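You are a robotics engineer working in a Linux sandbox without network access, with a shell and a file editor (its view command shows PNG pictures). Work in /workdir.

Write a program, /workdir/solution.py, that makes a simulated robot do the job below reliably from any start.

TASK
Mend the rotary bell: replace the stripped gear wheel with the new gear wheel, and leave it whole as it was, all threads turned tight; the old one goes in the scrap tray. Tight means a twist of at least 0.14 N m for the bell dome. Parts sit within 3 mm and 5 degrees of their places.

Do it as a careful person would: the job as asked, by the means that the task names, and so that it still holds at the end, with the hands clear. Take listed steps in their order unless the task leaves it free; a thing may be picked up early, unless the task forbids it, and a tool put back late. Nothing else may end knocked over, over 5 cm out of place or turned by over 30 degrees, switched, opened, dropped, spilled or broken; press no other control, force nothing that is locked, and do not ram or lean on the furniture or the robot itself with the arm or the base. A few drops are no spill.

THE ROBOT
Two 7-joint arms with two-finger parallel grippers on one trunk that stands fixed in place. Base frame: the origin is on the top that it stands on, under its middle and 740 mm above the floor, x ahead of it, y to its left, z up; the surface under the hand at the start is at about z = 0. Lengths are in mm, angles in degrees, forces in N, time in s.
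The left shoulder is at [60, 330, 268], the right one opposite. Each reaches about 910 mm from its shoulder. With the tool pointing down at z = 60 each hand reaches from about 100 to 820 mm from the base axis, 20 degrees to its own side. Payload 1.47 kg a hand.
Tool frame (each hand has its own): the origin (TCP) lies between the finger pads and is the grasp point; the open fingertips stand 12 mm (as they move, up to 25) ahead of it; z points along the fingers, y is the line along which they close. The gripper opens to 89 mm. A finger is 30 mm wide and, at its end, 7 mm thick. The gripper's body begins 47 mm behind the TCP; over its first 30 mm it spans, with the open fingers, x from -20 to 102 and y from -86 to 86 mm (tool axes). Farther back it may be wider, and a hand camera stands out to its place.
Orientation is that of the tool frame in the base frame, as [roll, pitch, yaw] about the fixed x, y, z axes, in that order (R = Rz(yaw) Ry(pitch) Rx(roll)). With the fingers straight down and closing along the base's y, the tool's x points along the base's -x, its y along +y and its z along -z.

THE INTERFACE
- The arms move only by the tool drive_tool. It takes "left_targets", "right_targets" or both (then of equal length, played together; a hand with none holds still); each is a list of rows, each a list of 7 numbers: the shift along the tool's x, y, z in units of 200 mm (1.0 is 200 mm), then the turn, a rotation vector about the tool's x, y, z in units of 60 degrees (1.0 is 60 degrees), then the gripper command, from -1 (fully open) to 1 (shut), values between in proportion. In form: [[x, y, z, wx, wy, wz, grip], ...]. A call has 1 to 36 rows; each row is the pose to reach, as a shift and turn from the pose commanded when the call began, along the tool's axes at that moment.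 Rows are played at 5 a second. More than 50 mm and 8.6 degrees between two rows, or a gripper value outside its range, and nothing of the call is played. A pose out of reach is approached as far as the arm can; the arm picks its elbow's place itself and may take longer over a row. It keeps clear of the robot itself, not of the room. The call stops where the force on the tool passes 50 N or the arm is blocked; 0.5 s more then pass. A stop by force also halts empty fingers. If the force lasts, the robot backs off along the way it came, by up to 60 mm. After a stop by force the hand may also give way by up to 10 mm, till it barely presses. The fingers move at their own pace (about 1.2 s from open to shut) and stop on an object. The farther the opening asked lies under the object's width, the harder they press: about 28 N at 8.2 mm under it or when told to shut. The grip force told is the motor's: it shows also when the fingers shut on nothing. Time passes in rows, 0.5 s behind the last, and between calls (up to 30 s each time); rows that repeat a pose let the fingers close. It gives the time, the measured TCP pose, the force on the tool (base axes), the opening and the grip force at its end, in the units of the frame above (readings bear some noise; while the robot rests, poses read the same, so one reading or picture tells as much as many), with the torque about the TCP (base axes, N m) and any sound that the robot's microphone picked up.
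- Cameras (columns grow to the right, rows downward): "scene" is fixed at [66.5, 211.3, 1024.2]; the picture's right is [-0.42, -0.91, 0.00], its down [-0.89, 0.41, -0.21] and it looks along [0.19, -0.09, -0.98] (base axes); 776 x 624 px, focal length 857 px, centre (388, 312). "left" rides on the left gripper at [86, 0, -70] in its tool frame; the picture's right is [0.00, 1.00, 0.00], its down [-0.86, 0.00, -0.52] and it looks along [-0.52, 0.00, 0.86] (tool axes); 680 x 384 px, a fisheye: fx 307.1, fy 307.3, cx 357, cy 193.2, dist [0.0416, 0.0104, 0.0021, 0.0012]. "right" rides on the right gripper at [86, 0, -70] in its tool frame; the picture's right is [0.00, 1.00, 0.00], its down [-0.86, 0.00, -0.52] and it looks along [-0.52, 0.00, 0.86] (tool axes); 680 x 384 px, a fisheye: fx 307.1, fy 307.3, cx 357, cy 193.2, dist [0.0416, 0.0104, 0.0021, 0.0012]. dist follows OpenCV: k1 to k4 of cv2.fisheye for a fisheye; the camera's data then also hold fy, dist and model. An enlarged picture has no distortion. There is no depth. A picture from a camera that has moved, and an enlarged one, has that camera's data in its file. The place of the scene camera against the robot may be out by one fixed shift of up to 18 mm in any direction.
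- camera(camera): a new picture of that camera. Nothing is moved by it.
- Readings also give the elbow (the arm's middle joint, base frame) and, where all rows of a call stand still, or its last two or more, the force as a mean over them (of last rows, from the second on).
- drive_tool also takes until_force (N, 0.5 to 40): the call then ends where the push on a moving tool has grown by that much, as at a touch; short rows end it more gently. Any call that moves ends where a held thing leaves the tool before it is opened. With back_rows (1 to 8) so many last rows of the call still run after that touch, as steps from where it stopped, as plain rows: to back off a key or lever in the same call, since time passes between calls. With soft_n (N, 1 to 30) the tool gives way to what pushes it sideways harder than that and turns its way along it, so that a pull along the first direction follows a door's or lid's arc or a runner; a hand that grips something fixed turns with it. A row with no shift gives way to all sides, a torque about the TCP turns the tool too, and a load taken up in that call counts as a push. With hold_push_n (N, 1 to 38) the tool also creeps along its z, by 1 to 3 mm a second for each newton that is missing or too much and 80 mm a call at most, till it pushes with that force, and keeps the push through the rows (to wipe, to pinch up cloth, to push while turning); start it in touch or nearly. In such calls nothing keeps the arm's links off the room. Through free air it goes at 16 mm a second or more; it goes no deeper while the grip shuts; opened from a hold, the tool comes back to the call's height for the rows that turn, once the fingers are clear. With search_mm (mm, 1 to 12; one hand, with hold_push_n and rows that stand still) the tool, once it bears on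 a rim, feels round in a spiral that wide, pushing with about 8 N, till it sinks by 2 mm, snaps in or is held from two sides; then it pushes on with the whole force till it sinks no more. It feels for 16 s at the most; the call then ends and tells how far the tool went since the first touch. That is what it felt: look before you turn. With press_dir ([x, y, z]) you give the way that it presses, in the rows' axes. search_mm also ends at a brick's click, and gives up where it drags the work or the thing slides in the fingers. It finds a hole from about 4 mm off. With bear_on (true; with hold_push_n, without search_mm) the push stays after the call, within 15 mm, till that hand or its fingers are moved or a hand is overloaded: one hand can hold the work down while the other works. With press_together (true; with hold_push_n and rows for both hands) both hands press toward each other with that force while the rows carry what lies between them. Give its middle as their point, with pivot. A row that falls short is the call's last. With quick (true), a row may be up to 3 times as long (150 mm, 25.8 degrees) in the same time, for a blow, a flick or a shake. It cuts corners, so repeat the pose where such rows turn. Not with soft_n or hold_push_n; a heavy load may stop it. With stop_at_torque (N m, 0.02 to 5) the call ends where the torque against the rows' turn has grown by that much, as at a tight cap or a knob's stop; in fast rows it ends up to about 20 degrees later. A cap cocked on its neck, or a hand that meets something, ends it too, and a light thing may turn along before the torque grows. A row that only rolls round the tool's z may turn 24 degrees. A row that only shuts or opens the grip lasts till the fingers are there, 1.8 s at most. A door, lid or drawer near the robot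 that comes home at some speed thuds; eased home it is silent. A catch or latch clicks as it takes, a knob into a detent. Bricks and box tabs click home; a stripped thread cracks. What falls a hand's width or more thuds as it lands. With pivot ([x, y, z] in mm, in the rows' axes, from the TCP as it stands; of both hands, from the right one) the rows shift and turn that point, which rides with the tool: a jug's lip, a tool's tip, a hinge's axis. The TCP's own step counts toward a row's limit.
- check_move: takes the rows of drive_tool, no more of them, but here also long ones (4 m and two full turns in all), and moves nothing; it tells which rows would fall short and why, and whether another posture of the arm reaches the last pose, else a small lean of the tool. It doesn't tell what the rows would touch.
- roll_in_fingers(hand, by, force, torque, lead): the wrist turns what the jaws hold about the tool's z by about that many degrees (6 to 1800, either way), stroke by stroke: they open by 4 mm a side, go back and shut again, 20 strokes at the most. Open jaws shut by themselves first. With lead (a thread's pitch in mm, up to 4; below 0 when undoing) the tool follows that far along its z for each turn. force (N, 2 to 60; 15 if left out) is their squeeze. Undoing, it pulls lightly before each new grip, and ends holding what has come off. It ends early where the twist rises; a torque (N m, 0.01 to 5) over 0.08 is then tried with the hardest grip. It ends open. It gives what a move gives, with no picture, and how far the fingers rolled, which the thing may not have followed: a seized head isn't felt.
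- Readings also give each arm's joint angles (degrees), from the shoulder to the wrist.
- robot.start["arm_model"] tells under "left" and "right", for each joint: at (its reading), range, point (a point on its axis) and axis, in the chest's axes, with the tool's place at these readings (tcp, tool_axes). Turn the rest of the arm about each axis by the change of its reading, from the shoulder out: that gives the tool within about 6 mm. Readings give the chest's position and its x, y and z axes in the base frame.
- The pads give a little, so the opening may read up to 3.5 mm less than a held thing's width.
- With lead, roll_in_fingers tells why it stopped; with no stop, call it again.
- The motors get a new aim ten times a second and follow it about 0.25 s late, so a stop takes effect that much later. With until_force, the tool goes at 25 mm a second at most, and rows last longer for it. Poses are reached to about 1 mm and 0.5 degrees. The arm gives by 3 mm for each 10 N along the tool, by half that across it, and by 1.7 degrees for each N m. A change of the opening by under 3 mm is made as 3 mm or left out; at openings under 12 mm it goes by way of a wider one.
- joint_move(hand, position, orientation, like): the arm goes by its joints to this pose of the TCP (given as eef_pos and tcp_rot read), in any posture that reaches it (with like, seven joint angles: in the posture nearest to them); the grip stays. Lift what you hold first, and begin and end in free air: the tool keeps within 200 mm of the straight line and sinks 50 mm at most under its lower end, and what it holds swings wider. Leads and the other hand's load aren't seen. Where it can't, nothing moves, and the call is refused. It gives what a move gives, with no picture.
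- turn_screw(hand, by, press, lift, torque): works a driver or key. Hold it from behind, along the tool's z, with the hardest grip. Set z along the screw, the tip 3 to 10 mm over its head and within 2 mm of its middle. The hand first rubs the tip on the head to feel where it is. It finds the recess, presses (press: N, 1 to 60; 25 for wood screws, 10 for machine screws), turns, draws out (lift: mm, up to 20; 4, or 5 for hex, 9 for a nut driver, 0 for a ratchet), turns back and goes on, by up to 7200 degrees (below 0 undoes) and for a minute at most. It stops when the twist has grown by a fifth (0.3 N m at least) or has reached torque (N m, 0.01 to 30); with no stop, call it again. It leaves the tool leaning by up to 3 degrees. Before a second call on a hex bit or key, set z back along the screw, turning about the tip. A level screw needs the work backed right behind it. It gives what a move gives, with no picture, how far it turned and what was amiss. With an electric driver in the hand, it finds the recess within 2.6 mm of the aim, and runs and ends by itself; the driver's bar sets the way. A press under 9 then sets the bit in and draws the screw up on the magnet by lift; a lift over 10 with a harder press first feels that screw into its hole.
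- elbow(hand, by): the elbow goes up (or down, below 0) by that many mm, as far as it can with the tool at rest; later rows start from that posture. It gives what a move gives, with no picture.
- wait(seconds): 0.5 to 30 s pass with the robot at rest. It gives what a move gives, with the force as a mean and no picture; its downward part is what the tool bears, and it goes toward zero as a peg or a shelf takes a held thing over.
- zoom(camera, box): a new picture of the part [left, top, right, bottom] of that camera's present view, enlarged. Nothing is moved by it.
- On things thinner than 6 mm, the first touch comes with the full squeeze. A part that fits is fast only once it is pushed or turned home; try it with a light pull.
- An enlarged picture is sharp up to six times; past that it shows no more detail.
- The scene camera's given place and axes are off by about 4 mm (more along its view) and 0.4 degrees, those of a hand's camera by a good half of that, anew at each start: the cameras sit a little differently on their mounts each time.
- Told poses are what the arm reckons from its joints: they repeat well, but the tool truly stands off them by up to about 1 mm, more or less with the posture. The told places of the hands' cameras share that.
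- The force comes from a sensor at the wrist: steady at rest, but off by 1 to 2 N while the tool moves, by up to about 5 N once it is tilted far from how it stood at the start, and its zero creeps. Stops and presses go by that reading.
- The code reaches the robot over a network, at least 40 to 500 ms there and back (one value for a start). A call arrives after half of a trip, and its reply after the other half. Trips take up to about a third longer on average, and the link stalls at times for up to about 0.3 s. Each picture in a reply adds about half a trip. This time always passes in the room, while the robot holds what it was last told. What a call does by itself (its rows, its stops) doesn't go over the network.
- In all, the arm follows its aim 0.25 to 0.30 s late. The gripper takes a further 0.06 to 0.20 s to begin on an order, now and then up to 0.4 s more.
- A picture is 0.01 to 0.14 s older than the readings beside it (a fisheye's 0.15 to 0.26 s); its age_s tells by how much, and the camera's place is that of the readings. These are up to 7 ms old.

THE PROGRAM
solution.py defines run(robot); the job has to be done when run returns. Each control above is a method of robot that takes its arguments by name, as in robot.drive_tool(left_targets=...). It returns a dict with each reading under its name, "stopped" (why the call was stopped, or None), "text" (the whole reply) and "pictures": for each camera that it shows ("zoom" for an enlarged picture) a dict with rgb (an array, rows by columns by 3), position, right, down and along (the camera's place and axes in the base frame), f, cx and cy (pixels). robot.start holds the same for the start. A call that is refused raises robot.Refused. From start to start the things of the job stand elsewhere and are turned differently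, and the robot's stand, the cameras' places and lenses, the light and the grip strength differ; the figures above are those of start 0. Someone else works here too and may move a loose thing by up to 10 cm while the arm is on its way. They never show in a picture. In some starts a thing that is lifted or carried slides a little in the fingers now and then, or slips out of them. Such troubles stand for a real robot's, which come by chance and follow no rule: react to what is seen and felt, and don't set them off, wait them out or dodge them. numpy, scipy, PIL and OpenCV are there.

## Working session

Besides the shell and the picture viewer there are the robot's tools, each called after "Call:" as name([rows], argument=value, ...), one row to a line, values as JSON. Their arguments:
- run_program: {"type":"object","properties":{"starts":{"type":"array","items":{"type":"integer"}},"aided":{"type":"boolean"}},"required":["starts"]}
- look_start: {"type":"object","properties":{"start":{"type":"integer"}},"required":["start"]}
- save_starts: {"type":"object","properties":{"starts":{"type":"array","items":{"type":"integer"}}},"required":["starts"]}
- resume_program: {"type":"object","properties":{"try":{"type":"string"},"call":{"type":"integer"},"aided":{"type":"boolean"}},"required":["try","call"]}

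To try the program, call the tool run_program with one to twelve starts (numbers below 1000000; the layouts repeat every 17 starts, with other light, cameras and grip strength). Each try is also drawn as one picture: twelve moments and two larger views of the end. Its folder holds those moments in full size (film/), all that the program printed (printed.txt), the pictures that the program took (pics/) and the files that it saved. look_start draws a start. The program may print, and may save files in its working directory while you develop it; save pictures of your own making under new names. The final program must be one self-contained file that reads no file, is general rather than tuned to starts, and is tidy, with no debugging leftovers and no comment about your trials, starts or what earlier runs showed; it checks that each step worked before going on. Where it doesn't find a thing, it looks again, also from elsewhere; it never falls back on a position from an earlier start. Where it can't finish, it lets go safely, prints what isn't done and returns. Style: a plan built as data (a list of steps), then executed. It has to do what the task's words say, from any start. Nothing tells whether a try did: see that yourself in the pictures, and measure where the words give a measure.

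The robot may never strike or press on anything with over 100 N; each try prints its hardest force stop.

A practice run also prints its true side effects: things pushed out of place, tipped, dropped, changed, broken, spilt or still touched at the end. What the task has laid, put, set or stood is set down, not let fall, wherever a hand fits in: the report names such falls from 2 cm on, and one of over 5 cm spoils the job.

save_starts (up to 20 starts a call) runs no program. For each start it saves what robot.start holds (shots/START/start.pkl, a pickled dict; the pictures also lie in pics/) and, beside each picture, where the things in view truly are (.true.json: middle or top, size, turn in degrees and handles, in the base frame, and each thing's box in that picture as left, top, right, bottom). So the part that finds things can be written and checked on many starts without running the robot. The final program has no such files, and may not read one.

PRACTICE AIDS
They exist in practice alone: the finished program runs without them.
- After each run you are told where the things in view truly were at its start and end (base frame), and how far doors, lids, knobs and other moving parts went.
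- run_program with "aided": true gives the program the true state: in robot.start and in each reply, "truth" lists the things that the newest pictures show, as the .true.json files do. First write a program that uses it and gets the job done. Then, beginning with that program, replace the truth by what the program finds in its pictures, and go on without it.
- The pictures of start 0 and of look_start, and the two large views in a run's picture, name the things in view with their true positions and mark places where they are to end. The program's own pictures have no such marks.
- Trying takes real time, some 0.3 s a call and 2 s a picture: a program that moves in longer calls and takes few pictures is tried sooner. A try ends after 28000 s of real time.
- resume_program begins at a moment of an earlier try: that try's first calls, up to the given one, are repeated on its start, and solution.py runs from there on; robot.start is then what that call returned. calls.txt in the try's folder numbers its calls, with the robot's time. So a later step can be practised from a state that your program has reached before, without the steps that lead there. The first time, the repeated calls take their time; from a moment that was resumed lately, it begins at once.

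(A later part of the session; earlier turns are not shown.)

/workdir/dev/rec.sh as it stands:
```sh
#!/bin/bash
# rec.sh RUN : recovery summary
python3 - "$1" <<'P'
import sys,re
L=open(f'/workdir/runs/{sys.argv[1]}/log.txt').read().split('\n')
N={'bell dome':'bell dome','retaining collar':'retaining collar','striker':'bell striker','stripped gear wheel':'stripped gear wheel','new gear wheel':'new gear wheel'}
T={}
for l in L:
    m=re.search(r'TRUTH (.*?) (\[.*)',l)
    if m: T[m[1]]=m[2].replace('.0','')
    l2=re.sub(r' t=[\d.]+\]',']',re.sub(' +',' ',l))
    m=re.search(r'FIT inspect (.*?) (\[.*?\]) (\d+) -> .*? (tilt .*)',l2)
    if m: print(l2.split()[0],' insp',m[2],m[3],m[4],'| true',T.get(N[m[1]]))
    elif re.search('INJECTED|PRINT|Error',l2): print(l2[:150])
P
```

```bash
cd /workdir; cat dev/src/h_actions.py
```

```text
# ------------------------------------------------------ finding and measuring

def clear_idle_arm(shop):
    """Takes the right hand up and out to its own side."""
    idle = Arm(shop.robot, "right")
    idle.move(idle.aim.at_height(max(idle.aim.p[2], 340)))
    idle.move(Pose([260, -500, 340], idle.aim.R))


def survey(shop):
    """Finds the bell, the board, the tray and the new gear wheel, and maps the bare table."""
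    arm = shop.arm
    arm.move(arm.aim.at_height(max(arm.aim.p[2], SURVEY_HEIGHT)))
    arm.move(Pose([320, 330, SURVEY_HEIGHT], arm.aim.R))
    wanted = {DOME: THREAD, NEW_GEAR: TABLE}
    for count, view in enumerate(shop.stations(), 1):
        shop.note_surface(view)
        for part, seat in wanted.items():
            for point in shop.spots(part, view, seat.height)[:3]:
                pose = part not in shop.places and shop.sight(part, upright(point), 12, depth=18 * (part is DOME))
                if pose:
                    shop.places[part], shop.seats[part] = pose, seat
        if count >= len(LOOKOUTS) and shop.board and shop.tray and len(shop.places) == len(wanted):
            break
    else:
        raise Mishap("the bell, the board, the tray and the new gear wheel are not all in sight")
    shop.bell = min((shop.places[DOME].at_height(0).spun(yaw) for yaw in range(0, 180, 10)),
                    key=lambda stand: shop.free[map_box(stand, *STAND_SIZE)].mean())


def measure_dome(shop):
    """Looks at the dome from three sides, which also tells how the camera sits on the hand."""
    views = []
    for yaw in (90, 180, 270):
        shop.travel(shop.bell.p, yaw, 150)
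        views.append(shop.close_view(shop.bell.p + [0, 0, 74], 48))
    fit = calibrate(views, dome_outline, shop.bell.raised(THREAD.height))
    if fit.score < GOOD_FIT - 0.05:
        raise Mishap("the dome's outline is not clear")
    shop.correction = shop.correction @ fit.camera_change
    shop.places[DOME], shop.bell = fit.pose, fit.pose.at_height(0)


def sight_striker(shop):
    """The striker's pose on the post, however it is turned."""
    striker = shop.sight(STRIKER, shop.home(POST_FOOT), 2, any_yaw=True)
    if not striker:
        raise Mishap("the striker is not seen in the bell")
    return striker


def measure_works(shop):
    """Measures the opened bell, and the camera's place on the hand more finely."""
    shop.arm.grip(60)
    views = []
    for yaw, height in ((90, 200), (180, 135), (270, 135), (90, 135)):
        shop.travel(shop.bell.p, yaw, height)
        views.append(shop.close_view(shop.bell.p + [0, 0, 68], 36))
    first = match(views[-1], base_and_collar_outline, [shop.bell.spun(spin) for spin in range(0, 360, 3)],
                  (2, 2, 0), (2, 2, 0, 0, 0, 5))
    fit = refine(views, base_and_collar_outline, first.pose, (2, 2, 0, 0, 0, 2),
                 camera_spread=(1, 1, 1.5, 0.25, 0.25, 0.25), reaches=(1.5, 1, 0.7, 0.5, 0.35, 0.25))
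    if fit.score < GOOD_FIT - 0.1:
        raise Mishap("the opened bell's outline is not clear")
    shop.correction, shop.bell = shop.correction @ fit.camera_change, fit.pose
    shop.work_yaw = (shop.bell.yaw + 180 - 20) % 180 + 20
    shop.places[COLLAR], shop.seats[COLLAR] = shop.home(POST_GROOVE), POST_GROOVE
    shop.places[STRIKER], shop.seats[STRIKER] = sight_striker(shop), POST_FOOT


def measure_pin(shop):
    """The stripped gear wheel shows where its pin stands and how the teeth lie."""
    shop.arm.grip(40)
    expected = shop.home(PIN)
    shop.travel(expected.p, shop.work_yaw, 125)
    bell, gear = shop.sight_bell(), shop.sight(OLD_GEAR, expected, 4)
    if not gear:
        raise Mishap("the stripped gear wheel is not seen in the bell")
    shop.places[OLD_GEAR], shop.seats[OLD_GEAR] = gear, PIN
    shop.homes[PIN] = (bell.inverse() @ gear).at_height(PIN.height)


def find_board(shop):
    """Measures the board where it was seen, or else wherever a wide view shows it."""
    sightings = (shop.note_surface(view)[0] for view in shop.stations(shop.board.p))
    for board in chain([shop.board], filter(None, sightings)):
        shop.travel(board.p + 15 * heading(shop.work_yaw), shop.work_yaw)
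        if shop.sight_board(board.p, 88, 9):
            return
    raise Mishap("the board is nowhere to be seen")


def find_tray(shop):
    shop.travel([np.clip(shop.tray.p[0], 220, 340), shop.tray.p[1] + 10], USUAL_YAW, 190)
    if not any(shop.note_surface(view)[1] for view in chain([shop.wide_view()], shop.stations(shop.tray.p))):
        raise Mishap("the scrap tray is nowhere to be seen")


def locate(shop, part, yaw):
    """Looks at a part where it was left, from above and from close by; searches for it if it is not there."""
    seat = shop.seats[part]
    pose = None if seat is ASTRAY else shop.places[part]
    if pose:
        shop.travel(pose.p, yaw)
    if pose and seat.on != "bell":
        pose = shop.sight(part, pose, 12)
    if pose:
        shop.arm.move(hand_pose(pose.p + [0, 0, part.height + 55], yaw), step=25, settle=2)
        pose = shop.sight(part, pose, 4)
    if pose:
        shop.places[part] = pose
    else:
        shop.search(part)


# --------------------------------------------------------------- taking parts

def grasp_yaw(shop, part):
    pose, seat = shop.places[part], shop.seats[part]
    if seat.on in ("bell", "board"):
        return shop.work_yaw + (wrap(pose.yaw - shop.work_yaw, 180) if part is STRIKER else 0)
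    return shop.work_yaw if seat is ASTRAY else shop.best_yaw(part, pose)


def close_fingers(shop, part, narrowest, widest):
    arm = shop.arm
    zero = arm.force
    arm.grip(max(narrowest - 7, 0))
    if not narrowest < arm.opening < widest or np.linalg.norm(arm.force - zero) > 9:
        raise Mishap(f"the fingers did not close on the {part.name}")
    shop.held, shop.missed, arm.held_width = part, [], arm.opening
    shop.grasp = arm.pose.inverse() @ shop.places[part]


def unscrew_dome(shop, grasp):
    """Undoes the dome under a light pull, so that it rises as soon as its thread ends."""
    arm = shop.arm
    for _ in range(8):
        arm.swing(STROKE_START)
        arm.move(hand_pose(grasp, STROKE_START), step=3)
        zero = arm.force
        arm.grip(DOME.width - 10)
        arm.screw(grasp, STROKE, THREAD_PITCH, 15, rise=2.2)
        grasp = grasp + [0, 0, THREAD_PITCH * STROKE / 360]
        if (arm.force - zero)[2] > -1.8:
            arm.drive(arm.aim.raised(6), step=1.5, until_force=4)
            if arm.pose.p[2] > grasp[2] + 6:
                return
        arm.drive(hand_pose(arm.pose.p, arm.yaw), step=3, loaded=True)
        arm.grip(DOME.width + DOME.spare)
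    raise Mishap("the dome does not come off its thread")


def take_standing(shop, part, yaw):
    """Takes an upright part from above and lifts it off whatever it stands on."""
    arm, pose, seat = shop.arm, shop.places[part], shop.seats[part]
    screwed = part is DOME and distance(pose.p, shop.bell.p) < 3
    grasp = hand_pose(pose.p + [0, 0, part.grip_height + 0.5 * screwed], yaw)
    if seat is ASTRAY:
        grips = shop.upright_grips(part, pose, [0] if part is DOME else [0, -9, 9])
        grasp = reach_in(shop, part, grips, part.width + part.spare).tool
    else:
        arm.move(grasp.raised(6), step=8, until_force=5)
        arm.move(grasp, step=3, until_force=4)
        arm.centre_on(grasp)
    if screwed:
        unscrew_dome(shop, grasp.p)
    close_fingers(shop, part, part.width - 3, part.width + 2)
    if screwed:
        shop.grasp = grasp.inverse() @ pose
    arm.move(arm.aim.raised(seat.lead + 8), step=3)


def reach_in(shop, part, grips, opening):
    """Chooses one of these grips, goes over it and down as far as the fingers get, and gives the choice."""
    arm, grip = shop.arm, shop.roomiest(part, grips, opening)
    shop.missed.append(grip.tool)
    arm.grip(opening)
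    shop.travel(grip.tool.p, grip.yaw)
    arm.move(grip.tool.at_height(CRUISE))
    arm.move(grip.tool.raised(10), step=10, until_force=5)
    arm.drive(grip.tool, step=1.5, until_force=4)
    if not arm.stopped:
        arm.centre_on(grip.tool)
    return grip


def righting_moves(part, pose, floor):
    """The ways to handle a fallen part: a cost, the hand's yaw, its lean to take it and its lean to lay it down.

    A way with no lean only fetches the part to where there is room to turn it.
    """
    facing = bearing(-pose.R[:, 2])
    if part is STRIKER:
        facing += wrap(pose.yaw + 90 - facing, 180)
    fetches = [(1 + 2 * bool(angle % 180) + 2 * bool(angle % 90), facing + angle, 0, 0) for angle in range(0, 360, 15)]
    if pose.tilt > UPSIDE_DOWN:
        return fetches + [(0, yaw, STEEPEST_LEAN, BACKWARD_LEAN) for yaw in YAWS if part is not STRIKER]
    height = pose.apply([0, 0, part.waist])[2] - floor
    steepest_dip = math.degrees(math.asin(np.clip((height + 0.7 - part.inset) / 26, 0, 0.35)))
    dip = np.clip(pose.tilt - STEEPEST_LEAN, 0, steepest_dip)
    return fetches + [(0, facing, -dip, min(STEEPEST_LEAN, pose.tilt - dip)),
                      (0.5, facing, 0, min(STEEPEST_LEAN, pose.tilt))]


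def tip_striker(shop):
    """Tips the upside-down striker onto its side: one fingertip leads its pinion over in an arc."""
    arm, pose, opening = shop.arm, shop.places[STRIKER], 24
    across, heights = [-9, -4.3, 1, 6.6, 13.3, 18, 21, 23.5], [14, 14, 16, 16.7, 16, 14, 11.5, 9.5]
    paths = {}
    for yaw, side in product((pose.yaw % 180, pose.yaw % 180 + 180), (-90, 90)):
        tool = hand_pose([*pose.p[:2], fingertip_lead(opening)], yaw)
        path = [tool.shifted((step + opening / 2) * heading(yaw + side)).raised(np.interp(step, across, heights))
                for step in np.linspace(across[0], across[-1], 30)]
        paths[Grip(shop.room(STRIKER).crowding(path[-1], opening), yaw, path[0])] = path
    path = paths[reach_in(shop, STRIKER, paths, opening)]
    arm.follow(path, until_force=5)
    shop.places[STRIKER] = pose.shifted((path[-1].p - path[0].p) / 2)


def take_fallen(shop, part, as_it_lies):
    """Takes a fallen part by its waist, and gives the lean at which to lay it down."""
    arm, pose = shop.arm, shop.places[part]
    waist, opening = pose.apply([0, 0, part.waist]), 2 * part.radius + 12
    floor = min(shop.floor(waist), waist[2] - 3)
    grips = [Grip(cost, yaw % 360, corner_pose(part, waist, yaw, take_lean, floor, corner), lay_lean)
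             for cost, yaw, take_lean, lay_lean in righting_moves(part, pose, floor) if not (as_it_lies and take_lean)
             for corner in ([1] if lay_lean else [1, -1])]
    grip = reach_in(shop, part, grips, opening)
    close_fingers(shop, part, 4, opening - 4)
    arm.move(arm.aim.shifted(28 * (pose.R[:, 2] if pose.tilt < 68 else np.array([0, 0, 1]))), step=3)
    return grip.lay_lean


def pick_up(shop, part, as_it_lies=False):
    """Finds the part, stands it on its foot again if it has fallen over, and takes it."""
    for _ in range(6):
        shop.arm.grip(part.width + part.spare)
        yaw = grasp_yaw(shop, part)
        locate(shop, part, yaw)
        pose = shop.places[part]
        if pose.tilt < STANDING:
            take_standing(shop, part, grasp_yaw(shop, part) if part is STRIKER else yaw)
            return
        if part is STRIKER and pose.tilt > UPSIDE_DOWN and shop.floor(pose.p) == 0:
            tip_striker(shop)
        else:
            lean = take_fallen(shop, part, as_it_lies)
            if as_it_lies:
                return
            shop.rise()
            lay_down(shop, ASTRAY, *shop.free_spot(part, STEEPEST_LEAN), lean)
        shop.rise()
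    raise Mishap(f"the {part.name} does not stand up")


# -------------------------------------------------------------- placing parts

def open_fingers(shop, seat, place):
    """Lets go of the held part, which is then at this place."""
    part, shop.held = shop.held, None
    shop.places[part], shop.seats[part] = place, seat
    shop.arm.grip(min(shop.arm.opening + part.spare + 0.5, 89))
    shop.arm.move(shop.arm.aim.raised(12), step=4)


def lay_down(shop, seat, point, yaw, lean=0.0):
    """Lowers the held part over this point till it touches, and lets go.

    A dome that comes down on edge is first dragged on its rim, so that it turns over between the pads.
    """
    arm, part = shop.arm, shop.held
    sunk = hand_pose(point, yaw, lean) @ Pose(-shop.grasp.apply([0, 0, part.waist]))
    landing = sunk.raised(part.sag((sunk @ shop.grasp).tilt))
    shop.travel(sunk.p, yaw)
    arm.move(sunk.at_height(CRUISE))
    arm.move(landing.raised(12), step=12, until_force=6)
    for _ in range(3):
        arm.drive(sunk, step=1.3, until_force=3)
        if arm.pose.p[2] < landing.p[2] + 5:
            break
    held = arm.pose @ shop.grasp
    if part is DOME and 60 < held.tilt < 120:
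        arm.drag(36 * heading(bearing(-held.R[:, 2])), 18)
    open_fingers(shop, seat, (arm.pose @ shop.grasp).at_height(point[2]))


def set_aside(shop, part):
    """Puts the part on a free place of the table."""
    pick_up(shop, part)
    shop.rise()
    lay_down(shop, TABLE, *shop.free_spot(part))
    locate(shop, part, shop.work_yaw)


def scrap(shop, part):
    """Sets the part down in the middle of the tray and looks whether it lies there."""
    pick_up(shop, part, as_it_lies=True)
    find_tray(shop)
    middle = shop.tray.at_height(TRAY.height)
    yaw = shop.best_yaw(part, middle)
    lay_down(shop, TRAY, middle.p, yaw)
    locate(shop, part, yaw)
    find_tray(shop)
    waist = (shop.tray.inverse() @ shop.places[part]).apply([0, 0, part.waist])
    if (np.abs(waist) > [TRAY_SIZE[0] / 2 - 4, TRAY_SIZE[1] / 2 - 4, 22]).any():
        raise Mishap(f"the {part.name} is not seen in the scrap tray")


def find_seat(shop, part, seat):
    """Brings the held part over its seat and gives the pose that it is to have there."""
    arm, yaw = shop.arm, shop.work_yaw
    if seat.on == "board":
        find_board(shop)
        peg = upright([PEGS[seat.name][0], 0, seat.height])
        target = shop.board @ peg
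        arm.move(hand_pose([*target.p[:2], CRUISE], yaw))
        arm.move(hand_pose(target.p + [0, 0, part.grip_height + seat.lead + 35], yaw), step=25, settle=2)
        if not shop.sight_board(target.p, 36, 3):
            raise Mishap("the board is not where it was seen")
        target = shop.board @ peg
    else:
        target = shop.home(seat)
        shop.travel(target.p, STROKE_END if seat is THREAD else yaw)
        if seat is not THREAD:
            target = shop.sight_bell() @ shop.homes[seat]
    shop.sight_in_hand()
    carried = (hand_pose(target.p, arm.yaw) @ shop.grasp).yaw
    keeps_yaw = seat.on == "bell" and part.period
    return upright(target.p, carried + (wrap(target.yaw - carried, part.period) if keeps_yaw else 0))


def lower(shop, seat, target):
    """Lowers the held part onto its post, pin or peg; tells whether it got home."""
    arm = shop.arm
    home = target @ shop.grasp.inverse()
    arm.move(home.raised(seat.lead + 10), step=12, until_force=6)
    for gap in (6, 3.5, 1.8):
        arm.move(home.raised(seat.lead + gap), step=3)
    arm.centre_on(home.raised(seat.lead + 1.8))
    for _ in range(5):
        arm.drive(home.raised(-2.5), step=1.3, until_force=3)
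        left = arm.pose.p[2] - home.p[2]
        if left < seat.play:
            break
        arm.press(arm.pose.p[2] - 1.5, 3)
        if arm.pose.p[2] - home.p[2] > left - 0.7:
            if left < seat.lead - 4:
                break
            arm.feel_for_hole()
            if arm.pose.p[2] - home.p[2] > left - 0.7:
                break
        home = Pose([*arm.pose.p[:2], home.p[2]], home.R)
    return arm.pose.p[2] - home.p[2] < seat.play


def start_thread(shop, target):
    """Turns the held dome onto the thread and tries it with a light pull."""
    arm = shop.arm
    zero = arm.force
    arm.screw(target.p, -STROKE, THREAD_PITCH, 8, rise=-1.0, stop_at_torque=0.12)
    rest = arm.aim
    arm.drive(rest.raised(3.5), step=0.6, settle=2, loaded=True)
    holds = (arm.force - zero)[2] < -2.5
    arm.drive(rest.raised(1.0), step=0.6, loaded=True)
    return holds


def check_seated(shop, part, target, play):
    """Looks whether the part sits at this place; if not, it counts as gone astray."""
    seat, seen = shop.seats[part], shop.sight_on_seat(part, target)
    if not seen or seen.p[2] - target.p[2] > play or distance(seen.p, target.p) > 3:
        shop.seats[part] = ASTRAY
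        raise Mishap(f"the {part.name} is not seen on the {seat.name}")
    shop.places[part] = upright(seen.p, seen.yaw)


def put_on(shop, part, seat):
    """Takes the part, puts it on its seat, lets go and looks whether it sits there."""
    arm = shop.arm
    if shop.seats[part] is seat:
        return
    pick_up(shop, part)
    target = find_seat(shop, part, seat)
    offsets = [reach * heading(arm.yaw + angle) for reach in (1.0, 2.0) for angle in (0, 180, 90, 270)]
    for offset in [np.zeros(3), *offsets]:
        if lower(shop, seat, target.shifted(offset)):
            break
        arm.move(arm.aim.raised(max(4, target.p[2] + seat.lead + 10 - (arm.aim @ shop.grasp).p[2])), step=3)
        shop.sight_in_hand()
    else:
        raise Mishap(f"the {part.name} does not go onto the {seat.name}")
    target = Pose([*(arm.pose @ shop.grasp).p[:2], target.p[2]], target.R)
    if seat is THREAD and not start_thread(shop, target):
        raise Mishap("the dome's thread did not take")
    open_fingers(shop, seat, target)
    arm.move(hand_pose(target.p + [0, 0, part.height + 55], arm.yaw), step=15, settle=2)
    check_seated(shop, part, target, seat.play + 0.5)


# ------------------------------------------------------------------ fastening

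def snap_collar(shop):
    """Presses the collar home with the fingertips on either side of the post."""
    arm = shop.arm
    put_on(shop, COLLAR, POST_GROOVE)
    home = shop.home(POST_GROOVE)
    touch = hand_pose(home.p + [0, 0, COLLAR.height + fingertip_lead(7)], shop.work_yaw)
    arm.grip(16)
    shop.travel(home.p, shop.work_yaw, touch.p[2] + 20)
    arm.move(touch.raised(5), step=4, until_force=4)
    arm.centre_on(touch.raised(5))
    arm.grip(7.3)
    if arm.read("grasp_force") > 5:
        raise Mishap("the fingers caught the post")
    arm.drive(touch.raised(-1), step=1, until_force=3)
    snapped = arm.press(touch.p[2] - 2.5, 34)
    arm.grip(20)
    arm.move(touch.raised(25), step=5, settle=2)
    check_seated(shop, COLLAR, home, POST_GROOVE.play + 0.5)
    if shop.places[COLLAR].p[2] - home.p[2] > (1.3 if snapped else 0.5):
        raise Mishap("the collar has not snapped into its groove")


def review_works(shop):
    """Looks whether the works are whole, and turns the striker back if something has knocked it round."""
    arm, home = shop.arm, shop.home(POST_FOOT)
    arm.grip(STRIKER.width + STRIKER.spare)
    shop.travel(home.p, shop.work_yaw, 130)
    shop.places[STRIKER] = sight_striker(shop)
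    askew = wrap(shop.places[STRIKER].yaw - home.yaw, 180)
    if abs(askew) > 3:
        grasp = hand_pose(home.p + [0, 0, STRIKER.grip_height], shop.work_yaw + askew)
        shop.travel(home.p, shop.work_yaw + askew, 130)
        arm.move(grasp, step=3, until_force=4)
        arm.centre_on(grasp)
        arm.grip(STRIKER.width - 8)
        arm.screw(home.p, -askew, 0, 4, stop_at_torque=0.12)
        arm.grip(STRIKER.width + STRIKER.spare)
        arm.move(arm.aim.at_height(130), step=6, settle=2)
    for part, seat in ((STRIKER, POST_FOOT), (COLLAR, POST_GROOVE)):
        check_seated(shop, part, shop.home(seat), 1.8)


def close_bell(shop):
    """Starts the dome on its thread once the works are seen to be in order."""
    if shop.seats[DOME] is ASTRAY:
        set_aside(shop, DOME)
    if shop.seats[DOME] is not THREAD:
        review_works(shop)
        put_on(shop, DOME, THREAD)


def tighten_dome(shop):
    """Screws the dome down, then takes it again and feels that it bears the twist."""
    arm = shop.arm
    close_bell(shop)
    grasp = hand_pose([*shop.bell.p[:2], shop.places[DOME].p[2] + DOME.grip_height + 0.3], 200)
    arm.grip(DOME.width + DOME.spare)
    shop.travel(grasp.p, 200)
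    arm.move(grasp.raised(8), step=10, until_force=5)
    arm.move(grasp, step=3, until_force=4)
    arm.centre_on(grasp)
    for _ in range(3):
        arm.roll(by=1800, force=30, lead=THREAD_PITCH, torque=TIGHT)
        if "twist" in arm.stopped:
            break
    home = shop.home(THREAD)
    grasp = hand_pose(home.p + [0, 0, DOME.grip_height + 0.3], arm.yaw)
    arm.move(grasp, step=2)
    arm.centre_on(grasp)
    zero = arm.read("ft_torque")[2]
    arm.grip(DOME.width - 10)
    for _ in range(12):
        twist = arm.read("ft_torque")[2] - zero
        if twist > TIGHT - 0.02:
            break
        arm.drive(arm.aim.spun(-0.6), settle=2, loaded=True)
    arm.grip(DOME.width + DOME.spare)
    arm.move(grasp.raised(60), step=10, settle=2)
    check_seated(shop, DOME, home, 1.5)
    if twist < TIGHT - 0.02:
        raise Mishap("the dome is not tight")


def stand_clear(shop):
    shop.travel(shop.bell.p, shop.arm.yaw, 250)


def let_go(shop):
    """Leaves the hand empty and over everything; a part that it still holds is laid on the table."""
    arm, part = shop.arm, shop.held
    arm.grip(arm.jaw)
    if part and arm.holds:
        arm.drive(arm.aim.raised(POST_FOOT.lead + 4), step=3, until_force=8)
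        if not arm.stopped:
            with suppress(Mishap):
                shop.rise()
                lay_down(shop, ASTRAY, *shop.free_spot(part))
    if shop.held:
        open_fingers(shop, ASTRAY, arm.pose @ shop.grasp)
    elif arm.holds:
        arm.grip(min(arm.opening + 12, 89))
    shop.rise()
```

```bash
cd /workdir; cat dev/x_inject.py; for s in 40 44 50 51; do echo "=== $s"; dev/rec.sh 043_start$s | cut -c1-170; done
```

```text
_inject = dict(rng=None, steps=set(), armed=False)
_attempt_logged = attempt
def attempt(shop, step):
    _inject['armed'] = step.words in _inject['steps']
    return _attempt_logged(shop, step)
_follow = Arm.follow
class _Slipper:
    def __init__(s, robot): s.r = robot
    def drive_tool(s, left_targets, **kw):
        rng = _inject['rng']; k = int(rng.integers(0, len(left_targets) - 1)); jaw = left_targets[-1][6]
        rows = [list(r) for r in left_targets[:k + 4]]
        for r in rows[k:]: r[6] = max(-1, 1 - 2 * (_S['shop'].held.width + 14) / 89)
        s.r.drive_tool(left_targets=rows + [rows[-1]] * 2)
        L('INJECTED', _S['shop'].held.name)
        out = dict(s.r.drive_tool(left_targets=[[0, 0, 0, 0, 0, 0, jaw]])); out['stopped'] = 'the held thing left the tool'
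        return out
def _follow2(arm, path, loaded=False, **options):
    shop = _S['shop']
    if (_inject['armed'] and shop and shop.held and arm.held_width and not loaded and not options and len(path) > 2
            and np.linalg.norm(path[-1].p - arm.aim.p) > 25 and path[-1].p[2] > 100 and _inject['rng'].random() < 0.5):
        _inject['armed'] = False; real = arm.robot; arm.robot = _Slipper(real)
        try: return _follow(arm, path)
        finally: arm.robot = real
    return _follow(arm, path, loaded, **options)
Arm.follow = _follow2
_run_plain = _run
def _run(robot):
    rng = _inject['rng'] = np.random.default_rng(int(robot.start['pictures']['left']['rgb'].sum()) % 100000)
    steps = [s.words for s in PLAN if s.action in (set_aside, put_on, scrap, close_bell)]
    _inject['steps'] = set(rng.choice(steps, 4, replace=False))
    _run_plain(robot)
TRIES = 3
=== 40
[75] PRINT unscrew the dome and set it aside: the part slipped out of the fingers
[91]  insp [267. 170. 55.] 14 tilt 36.0 mid [268.4 165.8 73.4] like 0.63 score 0.48 30s | true [268, 170, 76] 23 0
[127]  insp [320. -40. 0.] 14 tilt 1.7 mid [319.5 -39.8 14.4] like 0.62 score 0.47 9s | true [319, -40, 14] 54 0
[181] INJECTED retaining collar
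[182] PRINT put the collar on its peg: the part slipped out of the fingers
[196]  insp [323. 319. 10.] 14 tilt 5.0 mid [338.6 328.7 6.7] like 0.00 score 0.14 2s | true [386, 107, 6] 39 90
[211]  insp [386. 106. 0.] 12 tilt 88.3 mid [386.2 106.4 5.6] like 0.65 score 0.46 1s | true [386, 107, 6] 39 90
[246]  insp [317. -78. 0.] 14 tilt 87.1 mid [320.8 -80.5 6. ] like 0.72 score 0.54 1s | true [321, -80, 6] 44 90
[278]  insp [323. -83. 0.] 14 tilt 93.4 mid [321.2 -79.8 5.3] like 0.68 score 0.50 2s | true [321, -79, 6] 45 90
[316]  insp [319. -79. 0.] 14 tilt 2.4 mid [318.4 -78. 3.4] like 0.79 score 0.65 1s | true [318, -78, 4] 157 0
[331] PRINT put the collar on its peg: the part slipped out of the fingers
[345]  insp [339. 330. 10.] 14 tilt 91.6 mid [347.2 335.5 -2.3] like 0.00 score 0.16 2s | true [337, 262, 4] 157 0
[356]  insp [338. 262. 0.] 12 tilt 0.9 mid [337.1 261.8 3.7] like 0.64 score 0.51 1s | true [337, 262, 4] 157 0
[363] PRINT put the collar on its peg: the fingers did not close on the retaining collar
[365] PRINT Not done: put the collar on its peg; put the striker on its peg; measure the gear's pin; put the stripped gear wheel in the scrap tray; fi
=== 44
[170] INJECTED stripped gear wheel
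[171] PRINT put the stripped gear wheel in the scrap tray: the part slipped out of the fingers
[185]  insp [268. 106. 55.] 14 tilt 92.9 mid [257. 116.9 57.9] like 0.00 score 0.24 49s | true [291, 46, 9] 19 90
[196]  insp [358. 230. 10.] 12 tilt 87.5 mid [361.8 228.8 20.2] like 0.41 score 0.33 14s | true [291, 46, 9] 19 90
[205]  insp [318. 230. 10.] 12 tilt 93.0 mid [302.8 238.1 19.1] like 0.20 score 0.24 14s | true [291, 46, 9] 19 90
[214]  insp [292. 46. 0.] 12 tilt 91.0 mid [291.1 46.3 9.4] like 0.43 score 0.31 14s | true [291, 46, 9] 19 90
[225]  insp [338. 224. 10.] 12 tilt 57.9 mid [324.6 208.4 18.1] like 0.25 score 0.25 11s | true [291, 46, 9] 19 90
[256]  insp [268. 120. 55.] 22 tilt 92.7 mid [256.8 117.6 58.2] like 0.00 score 0.25 100s | true [291, 46, 9] 19 90
[265]  insp [236. 165. 0.] 26 tilt 98.0 mid [282.2 206.6 -65.4] like 0.00 score 0.36 44s | true [291, 46, 9] 19 90
[274]  insp [300. 165. 0.] 26 tilt 90.9 mid [292.6 169.4 10.5] like 0.00 score 0.26 43s | true [291, 46, 9] 19 90
[283]  insp [236. 120. 0.] 26 tilt 89.7 mid [232.4 138.3 22.1] like 0.00 score 0.25 39s | true [291, 46, 9] 19 90
[292]  insp [300. 120. 0.] 26 tilt 91.0 mid [292.5 103.7 10.3] like 0.00 score 0.26 45s | true [291, 46, 9] 19 90
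[301]  insp [236. 75. 0.] 26 tilt 96.0 mid [268.5 76.4 -27.4] like 0.00 score 0.22 37s | true [291, 46, 9] 19 90
[310]  insp [300. 75. 0.] 26 tilt 91.9 mid [297.7 49. 10.1] like 0.38 score 0.30 53s | true [291, 46, 9] 19 90
[319]  insp [336. 336. 10.] 26 tilt 91.4 mid [337.6 322.2 20. ] like 0.00 score 0.18 51s | true [291, 46, 9] 19 90
[328]  insp [336. 288. 10.] 26 tilt 93.3 mid [338.5 279.8 12.3] like 0.19 score 0.19 49s | true [291, 46, 9] 19 90
[337]  insp [336. 240. 10.] 26 tilt 88.7 mid [318.7 220.6 8. ] like 0.28 score 0.21 42s | true [291, 46, 9] 19 90
[346]  insp [308. -1. 4.] 26 tilt 51.4 mid [290.1 18.6 21.2] like 0.00 score 0.25 36s | true [291, 46, 9] 19 90
[355]  insp [348. -27. 4.] 26 tilt 90.2 mid [318.3 -52.9 14.1] like 0.00 score 0.17 33s | true [291, 46, 9] 19 90
[360] PRINT put the stripped gear wheel in the scrap tray: the hand did not get to [295. 34. 41.]: stopped in row 11 (left hand): the force on the too
[373]  insp [289. 52. 0.] 14 tilt 90.8 mid [291.3 46.5 9.5] like 0.44 score 0.30 16s | true [291, 46, 9] 19 90
[384]  insp [292. 46. 0.] 12 tilt 90.9 mid [291.2 46.2 9. ] like 0.43 score 0.30 16s | true [291, 46, 9] 19 90
[395]  insp [338. 224. 10.] 12 tilt 56.6 mid [344.3 226.4 -11.7] like 0.24 score 0.17 18s | true [291, 46, 9] 19 90
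[426]  insp [268. 120. 55.] 22 tilt 92.9 mid [256.9 117.4 58. ] like 0.00 score 0.26 104s | true [291, 46, 9] 19 90
[435]  insp [236. 165. 0.] 26 tilt 97.8 mid [281.3 205.9 -63.3] like 0.00 score 0.35 45s | true [291, 46, 9] 19 90
[444]  insp [300. 165. 0.] 26 tilt 90.9 mid [292.2 170.5 8.7] like 0.00 score 0.27 49s | true [291, 46, 9] 19 90
[453]  insp [236. 120. 0.] 26 tilt 89.9 mid [232.1 138.1 23.4] like 0.00 score 0.24 41s | true [291, 46, 9] 19 90
[462]  insp [300. 120. 0.] 26 tilt 91.0 mid [292.4 103.8 9.1] like 0.00 score 0.26 48s | true [291, 46, 9] 19 90
[471]  insp [236. 75. 0.] 26 tilt 96.3 mid [269.2 78.4 -27.7] like 0.00 score 0.21 40s | true [291, 46, 9] 19 90
[480]  insp [300. 75. 0.] 26 tilt 90.9 mid [292.4 68.9 9.5] like 0.25 score 0.26 38s | true [291, 46, 9] 19 90
[489]  insp [336. 240. 10.] 26 tilt 85.0 mid [318.8 220.1 14.2] like 0.32 score 0.23 35s | true [291, 46, 9] 19 90
[498]  insp [336. 288. 10.] 26 tilt 86.9 mid [337.7 279.8 11.6] like 0.16 score 0.19 49s | true [291, 46, 9] 19 90
[507]  insp [336. 336. 10.] 26 tilt 88.3 mid [337.5 321.8 19.7] like 0.13 score 0.19 40s | true [291, 46, 9] 19 90
[516]  insp [310. -3. 4.] 26 tilt 51.0 mid [289.1 19.2 18.2] like 0.00 score 0.25 41s | true [291, 46, 9] 19 90
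[525]  insp [350. -29. 4.] 26 tilt 86.6 mid [373.8 -42.3 13.5] like 0.00 score 0.27 44s | true [291, 46, 9] 19 90
[533] PRINT put the stripped gear wheel in the scrap tray: the hand did not get to [296. 34. 41.]: stopped in row 11 (left hand): the force on the too
[661] INJECTED bell dome
[662] PRINT start the dome on its thread: the part slipped out of the fingers
[676]  insp [269. 120. 55.] 14 tilt 61.6 mid [274.9 122.4 74. ] like 0.38 score 0.30 36s | true [14, -64, 27] -155 103
[689]  insp [ -2. -66. 0.] 12 tilt 21.0 mid [ 13.3 -60.8 23.1] like 0.41 score 0.39 5s | true [15, -63, 27] -152 103
[707]  insp [ 18. -66. 0.] 12 tilt 59.6 mid [ 16.7 -77.3 30.4] like 0.38 score 0.32 8s | true [15, -64, 27] -152 104
[720]  insp [ 452. -130. 0.] 12 tilt 61.8 mid [ 453.8 -145.6 30. ] like 0.20 score 0.14 9s | true [15, -64, 27] -151 104
[741]  insp [ 422. -162. 0.] 12 tilt 62.6 mid [ 438.5 -145.5 -12.6] like 0.19 score 0.15 10s | true [15, -64, 27] -150 105
[752]  insp [268. 120. 55.] 22 tilt 60.2 mid [275.3 122.8 73.9] like 0.42 score 0.30 53s | true [15, -64, 27] -150 105
[761]  insp [236. 165. 0.] 26 tilt 42.7 mid [257.6 132.9 29.4] like 0.25 score 0.21 14s | true [15, -64, 27] -149 105
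[770]  insp [300. 165. 0.] 26 tilt 64.0 mid [273.1 148.5 -9.7] like 0.21 score 0.23 17s | true [15, -64, 27] -149 106
[779]  insp [236. 120. 0.] 26 tilt 8.2 mid [256.9 136.6 32.2] like 0.27 score 0.23 14s | true [15, -64, 27] -148 106
[788]  insp [300. 120. 0.] 26 tilt 21.2 mid [275.6 133.8 40.7] like 0.30 score 0.25 17s | true [15, -64, 27] -148 106
[797]  insp [236. 75. 0.] 26 tilt 65.3 mid [240.9 96.5 32.5] like 0.00 score 0.20 17s | true [15, -64, 27] -147 107
[806]  insp [300. 75. 0.] 26 tilt 45.3 mid [277.6 81.3 28. ] like 0.19 score 0.19 20s | true [15, -64, 27] -147 107
[815]  insp [340. 336. 10.] 26 tilt 60.7 mid [364.6 310.6 42.8] like 0.00 score 0.21 17s | true [15, -64, 27] -146 107
[824]  insp [340. 288. 10.] 26 tilt 60.5 mid [365.1 301.7 42.6] like 0.00 score 0.21 21s | true [15, -64, 27] -146 107
[833]  insp [340. 240. 10.] 26 tilt 11.4 mid [341. 250.6 11.1] like 0.00 score 0.16 19s | true [15, -64, 27] -146 108
[842]  insp [310. -3. 4.] 26 tilt 15.6 mid [301.6 -11.2 26.7] like 0.00 score 0.16 17s | true [15, -64, 27] -145 108
[851]  insp [350. -29. 4.] 26 tilt 38.7 mid [353.8 -39.1 32.8] like 0.00 score 0.18 17s | true [15, -64, 27] -145 108
[865] PRINT start the dome on its thread: the part slipped out of the fingers
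[887]  insp [180. -58. 0.] 14 tilt 3.3 mid [173. -71.3 43.2] like 0.00 score 0.08 7s | true [16, -64, 26] -144 109
[905]  insp [ 18. -68. 0.] 12 tilt 64.3 mid [ 17.2 -76.2 29.6] like 0.43 score 0.35 5s | true [16, -64, 26] -144 109
[923]  insp [ 4. -70. 0.] 12 tilt 16.4 mid [ 15.3 -62.4 22.7] like 0.46 score 0.45 3s | true [16, -65, 26] -144 110
[951]  insp [ 422. -162. 0.] 12 tilt 61.2 mid [ 439.3 -152.1 -19.8] like 0.18 score 0.16 9s | true [16, -65, 26] -143 111
[962]  insp [268. 120. 55.] 22 tilt 37.9 mid [267.4 127.9 53.7] like 0.43 score 0.29 58s | true [17, -65, 26] -143 111
[971]  insp [236. 165. 0.] 26 tilt 66.6 mid [291.5 176.2 -80.9] like 0.29 score 0.23 13s | true [17, -65, 26] -143 111
[980]  insp [300. 165. 0.] 26 tilt 41.5 mid [276.2 131.5 30.5] like 0.26 score 0.23 14s | true [17, -65, 26] -143 111
[989]  insp [236. 120. 0.] 26 tilt 21.5 mid [254.8 141. 23.6] like 0.26 score 0.22 16s | true [17, -65, 26] -143 111
[998]  insp [300. 120. 0.] 26 tilt 63.9 mid [272.7 128. 32.1] like 0.29 score 0.23 15s | true [17, -65, 26] -142 112
[1007]  insp [236. 75. 0.] 26 tilt 65.0 mid [241.1 96.3 32.4] like 0.00 score 0.21 20s | true [17, -65, 26] -142 112
[1016]  insp [300. 75. 0.] 26 tilt 65.5 mid [275.4 121. -7.3] like 0.00 score 0.21 15s | true [17, -65, 26] -142 112
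[1025]  insp [338. 336. 10.] 26 tilt 60.3 mid [364.4 311.8 42.9] like 0.00 score 0.21 14s | true [17, -65, 26] -142 112
[1034]  insp [338. 288. 10.] 26 tilt 10.8 mid [336.2 327.2 11.9] like 0.00 score 0.14 20s | true [17, -65, 26] -141 113
[1043]  insp [338. 240. 10.] 26 tilt 9.5 mid [338.9 251. 16.9] like 0.00 score 0.15 19s | true [17, -65, 26] -141 113
[1052]  insp [310. -1. 4.] 26 tilt 18.4 mid [301.4 -11.9 27.4] like 0.00 score 0.18 20s | true [17, -65, 26] -141 113
[1061]  insp [350. -27. 4.] 26 tilt 59.9 mid [342.7 -35. -16.5] like 0.00 score 0.19 20s | true [17, -65, 26] -140 113
[1105] PRINT start the dome on its thread: the hand cannot reach the place for the bell dome
[1108] PRINT Not done: put the stripped gear wheel in the scrap tray; start the dome on its thread; turn the dome tight; take the hand clear
=== 50
[83] INJECTED bell dome
[84] PRINT unscrew the dome and set it aside: the part slipped out of the fingers
[98]  insp [ 180. -140. 0.] 14 tilt 62.1 mid [ 202. -112.2 31.3] like 0.00 score 0.12 6s | true [221, -44, 14] -150 0
[109]  insp [224. -46. 0.] 12 tilt 3.2 mid [221.1 -43.8 14.6] like 0.63 score 0.49 6s | true [221, -44, 14] -150 0
[194] INJECTED striker
[195] PRINT put the striker on its peg: the part slipped out of the fingers
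[209]  insp [338. 255. 10.] 14 tilt 89.2 mid [354.9 256.3 28.9] like 0.00 score 0.19 9s | true [396, 258, 7] -95 73
[220]  insp [394. 256. 0.] 12 tilt 72.8 mid [395.6 257.8 6.1] like 0.65 score 0.53 10s | true [396, 258, 7] -95 73
[245] PRINT put the striker on its peg: the part slipped out of the fingers
[260]  insp [184. -68. 0.] 14 tilt 5.2 mid [203.1 -68.5 12.4] like 0.00 score 0.09 12s | true [240, -77, 9] 118 180
[271]  insp [240. -78. 0.] 12 tilt 179.4 mid [239.3 -75.6 8.2] like 0.69 score 0.54 10s | true [240, -77, 9] 118 180
[290]  insp [254. -68. 4.] 14 tilt 179.6 mid [239. -75.2 7.8] like 0.69 score 0.54 12s | true [240, -77, 9] 118 180
[315]  insp [253. -68. 4.] 14 tilt 179.2 mid [239.1 -75.5 7.8] like 0.68 score 0.53 10s | true [240, -77, 9] 118 180
[334]  insp [225. -83. 0.] 14 tilt 178.2 mid [239.4 -75.9 8.1] like 0.62 score 0.48 10s | true [240, -77, 9] 118 180
[359]  insp [225. -84. 0.] 14 tilt 179.1 mid [239.4 -75.7 7.9] like 0.66 score 0.51 11s | true [240, -77, 9] 118 180
[384]  insp [254. -68. 4.] 14 tilt 179.2 mid [239.3 -75.9 8.5] like 0.60 score 0.45 9s | true [240, -77, 9] 118 180
[392] PRINT put the striker on its peg: the striker does not stand up
[393] PRINT Not done: put the striker on its peg; measure the gear's pin; put the stripped gear wheel in the scrap tray; fit the new gear wheel; put t
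=== 51
[181] INJECTED stripped gear wheel
[182] PRINT put the stripped gear wheel in the scrap tray: the part slipped out of the fingers
[196]  insp [317. 105. 55.] 14 tilt 46.9 mid [316. 104.7 69. ] like 0.37 score 0.22 48s | true [316, 107, 68] -94 28
[207]  insp [406. 226. 10.] 12 tilt 93.7 mid [421.6 241. 19. ] like 0.14 score 0.25 12s | true [316, 107, 68] -94 28
[216]  insp [366. 226. 10.] 12 tilt 58.4 mid [368.6 227.5 -16. ] like 0.35 score 0.23 13s | true [316, 107, 68] -94 28
[249]  insp [317. 119. 55.] 22 tilt 47.0 mid [314.8 139.4 57. ] like 0.33 score 0.20 105s | true [316, 107, 68] -94 28
[258]  insp [285. 164. 0.] 26 tilt 91.1 mid [292.5 169.2 9.7] like 0.00 score 0.23 44s | true [316, 107, 68] -94 28
[267]  insp [349. 165. 0.] 26 tilt 97.8 mid [300.1 209.9 -83.1] like 0.00 score 0.33 54s | true [316, 107, 68] -94 28
[276]  insp [285. 119. 0.] 26 tilt 90.9 mid [292.5 102.7 9.1] like 0.00 score 0.29 42s | true [316, 107, 68] -94 28
[285]  insp [349. 120. 0.] 26 tilt 89.7 mid [352.2 90.6 9.1] like 0.00 score 0.36 41s | true [316, 107, 68] -94 28
[294]  insp [285. 74. 0.] 26 tilt 90.9 mid [292.3 67.8 8.8] like 0.00 score 0.30 42s | true [316, 107, 68] -94 28
[303]  insp [349. 75. 0.] 26 tilt 91.8 mid [328.5 61.2 40.8] like 0.00 score 0.18 38s | true [316, 107, 68] -94 28
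[312]  insp [386. 336. 10.] 26 tilt 53.0 mid [370.8 346.3 15.9] like 0.38 score 0.26 58s | true [316, 107, 68] -94 28
[321]  insp [386. 288. 10.] 26 tilt 82.3 mid [364.6 265.2 64.6] like 0.22 score 0.22 51s | true [316, 107, 68] -94 28
[330]  insp [386. 240. 10.] 26 tilt 129.8 mid [385.1 273.2 8.7] like 0.19 score 0.16 48s | true [316, 107, 68] -94 28
[339]  insp [ 271. -110. 4.] 26 tilt 86.7 mid [ 261.6 -133. 30.5] like 0.00 score 0.19 48s | true [316, 107, 68] -94 28
[348]  insp [277. -62. 4.] 26 tilt 54.0 mid [256.8 -35.3 11.3] like 0.00 score 0.16 36s | true [316, 107, 68] -94 28
[357] PRINT put the stripped gear wheel in the scrap tray: the fingers did not close on the stripped gear wheel
[372]  insp [371. 342. 10.] 14 tilt 93.5 mid [387.3 346. 19.3] like 0.00 score 0.20 12s | true [316, 107, 68] -94 28
[407]  insp [317. 119. 55.] 22 tilt 89.7 mid [301.4 133.5 66.4] like 0.32 score 0.23 95s | true [316, 107, 68] -94 28
[416]  insp [285. 164. 0.] 26 tilt 90.9 mid [292.4 169.6 8.3] like 0.00 score 0.27 47s | true [316, 107, 68] -94 28
[425]  insp [349. 165. 0.] 26 tilt 86.6 mid [314.1 205.4 -69.1] like 0.00 score 0.19 46s | true [316, 107, 68] -94 28
[434]  insp [285. 119. 0.] 26 tilt 90.9 mid [292.4 103.8 8.6] like 0.00 score 0.29 52s | true [316, 107, 68] -94 28
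[443]  insp [349. 120. 0.] 26 tilt 89.9 mid [347.4 127.2 8.5] like 0.00 score 0.24 41s | true [316, 107, 68] -94 28
[452]  insp [285. 74. 0.] 26 tilt 90.9 mid [292.5 67.9 8.9] like 0.00 score 0.28 41s | true [316, 107, 68] -94 28
[461]  insp [349. 75. 0.] 26 tilt 91.4 mid [328.5 61.1 40.6] like 0.00 score 0.19 44s | true [316, 107, 68] -94 28
[470]  insp [388. 336. 10.] 26 tilt 127.1 mid [368.1 355.1 12.6] like 0.34 score 0.24 54s | true [316, 107, 68] -94 28
[479]  insp [388. 288. 10.] 26 tilt 176.8 mid [387.7 278. 12.5] like 0.16 score 0.15 42s | true [316, 107, 68] -94 28
[488]  insp [388. 240. 10.] 26 tilt 57.3 mid [369.1 209.1 16. ] like 0.16 score 0.16 44s | true [316, 107, 68] -94 28
[497]  insp [ 271. -112. 4.] 26 tilt 86.7 mid [ 263.2 -133.9 33. ] like 0.00 score 0.18 35s | true [316, 107, 68] -94 28
[506]  insp [277. -64. 4.] 26 tilt 56.1 mid [304.7 -40.6 11.1] like 0.00 score 0.19 43s | true [316, 107, 68] -94 28
[506] PRINT put the stripped gear wheel in the scrap tray: the stripped gear wheel is nowhere to be seen
[519] INJECTED new gear wheel
[520] PRINT fit the new gear wheel: the part slipped out of the fingers
[534]  insp [188. 11. 0.] 14 tilt 89.3 mid [185.9 22.2 9.8] like 0.00 score 0.08 22s | true [253, 31, 9] -120 90
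[545]  insp [252. 30. 0.] 12 tilt 90.1 mid [251.7 29.9 9.6] like 0.48 score 0.31 13s | true [253, 31, 9] -120 90
[554]  insp [192. 132. 0.] 12 tilt 53.0 mid [191.6 137. 7.8] like 0.19 score 0.11 11s | true [253, 31, 9] -120 90
[565]  insp [ 466. -190. 0.] 12 tilt 89.9 mid [ 461.3 -190.5 9.4] like 0.21 score 0.14 16s | true [253, 31, 9] -120 90
[578]  insp [ 468. -174. 0.] 12 tilt 91.1 mid [ 463.6 -184.4 8.5] like 0.14 score 0.11 13s | true [253, 31, 9] -120 90
[584]  insp [ 468. -258. 0.] 12 tilt 89.8 mid [ 466.5 -261.1 9.4] like 0.21 score 0.16 9s | true [253, 31, 9] -120 90
[597]  insp [392. 318. 10.] 12 tilt 92.8 mid [386.7 319.9 28.6] like 0.00 score 0.16 14s | true [253, 31, 9] -120 90
[606]  insp [392. 356. 10.] 12 tilt 56.4 mid [403.9 365.6 -12.1] like 0.00 score 0.25 16s | true [253, 31, 9] -120 90
[619]  insp [176. 136. 0.] 12 tilt 125.9 mid [167.4 134.6 12.8] like 0.22 score 0.13 16s | true [253, 31, 9] -120 90
[632]  insp [158. 114. 0.] 12 tilt 91.0 mid [166.4 119.2 10.1] like 0.20 score 0.14 12s | true [253, 31, 9] -120 90
[641]  insp [454. 14. 0.] 12 tilt 96.7 mid [447.6 13.1 23.9] like 0.31 score 0.29 16s | true [253, 31, 9] -120 90
[656]  insp [317. 119. 55.] 22 tilt 89.7 mid [300.6 133.9 65.5] like 0.29 score 0.24 110s | true [253, 31, 9] -120 90
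[665]  insp [285. 164. 0.] 26 tilt 91.0 mid [292.5 168.3 9.6] like 0.17 score 0.25 51s | true [253, 31, 9] -120 90
[674]  insp [349. 165. 0.] 26 tilt 87.7 mid [300.8 211.6 -81.4] like 0.20 score 0.16 54s | true [253, 31, 9] -120 90
[683]  insp [285. 119. 0.] 26 tilt 91.0 mid [292.4 102.7 9.3] like 0.18 score 0.28 40s | true [253, 31, 9] -120 90
[692]  insp [349. 120. 0.] 26 tilt 91.2 mid [347.2 127. 7.7] like 0.16 score 0.26 36s | true [253, 31, 9] -120 90
[701]  insp [285. 74. 0.] 26 tilt 90.8 mid [292.2 67.3 8.6] like 0.16 score 0.29 36s | true [253, 31, 9] -120 90
[710]  insp [349. 75. 0.] 26 tilt 91.8 mid [328.4 61.4 41. ] like 0.18 score 0.18 53s | true [253, 31, 9] -120 90
[719]  insp [386. 336. 10.] 26 tilt 52.8 mid [371.2 345.7 16.1] like 0.21 score 0.23 37s | true [253, 31, 9] -120 90
[728]  insp [386. 288. 10.] 26 tilt 50.3 mid [388.3 279. 8.3] like 0.00 score 0.15 45s | true [253, 31, 9] -120 90
[737]  insp [386. 240. 10.] 26 tilt 97.6 mid [ 333.5 313.7 -127.3] like 0.00 score 0.31 52s | true [253, 31, 9] -120 90
[746]  insp [ 271. -112. 4.] 26 tilt 86.7 mid [ 261.8 -133.8 32.7] like 0.00 score 0.17 53s | true [253, 31, 9] -120 90
[755]  insp [277. -64. 4.] 26 tilt 55.4 mid [304.3 -40.7 11.3] like 0.00 score 0.18 47s | true [253, 31, 9] -120 90
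[790]  insp [275. 274. 0.] 14 tilt 87.6 mid [278.7 277.6 9.7] like 0.58 score 0.41 18s | true [279, 279, 9] -45 90
[827]  insp [279. 278. 0.] 14 tilt 0.4 mid [277. 278.5 5.7] like 0.74 score 0.58 14s | true [278, 279, 6] 23 0
[966] PRINT fit the new gear wheel: the new gear wheel does not go onto the gear pin
[987]  insp [280. 260. 0.] 14 tilt 0.4 mid [279. 260.4 5.4] like 0.63 score 0.46 19s | true [280, 261, 6] 23 0
[1126] PRINT fit the new gear wheel: the new gear wheel does not go onto the gear pin
[1136] PRINT Not done: put the stripped gear wheel in the scrap tray; fit the new gear wheel; put the striker back; put the collar back; snap the coll
```

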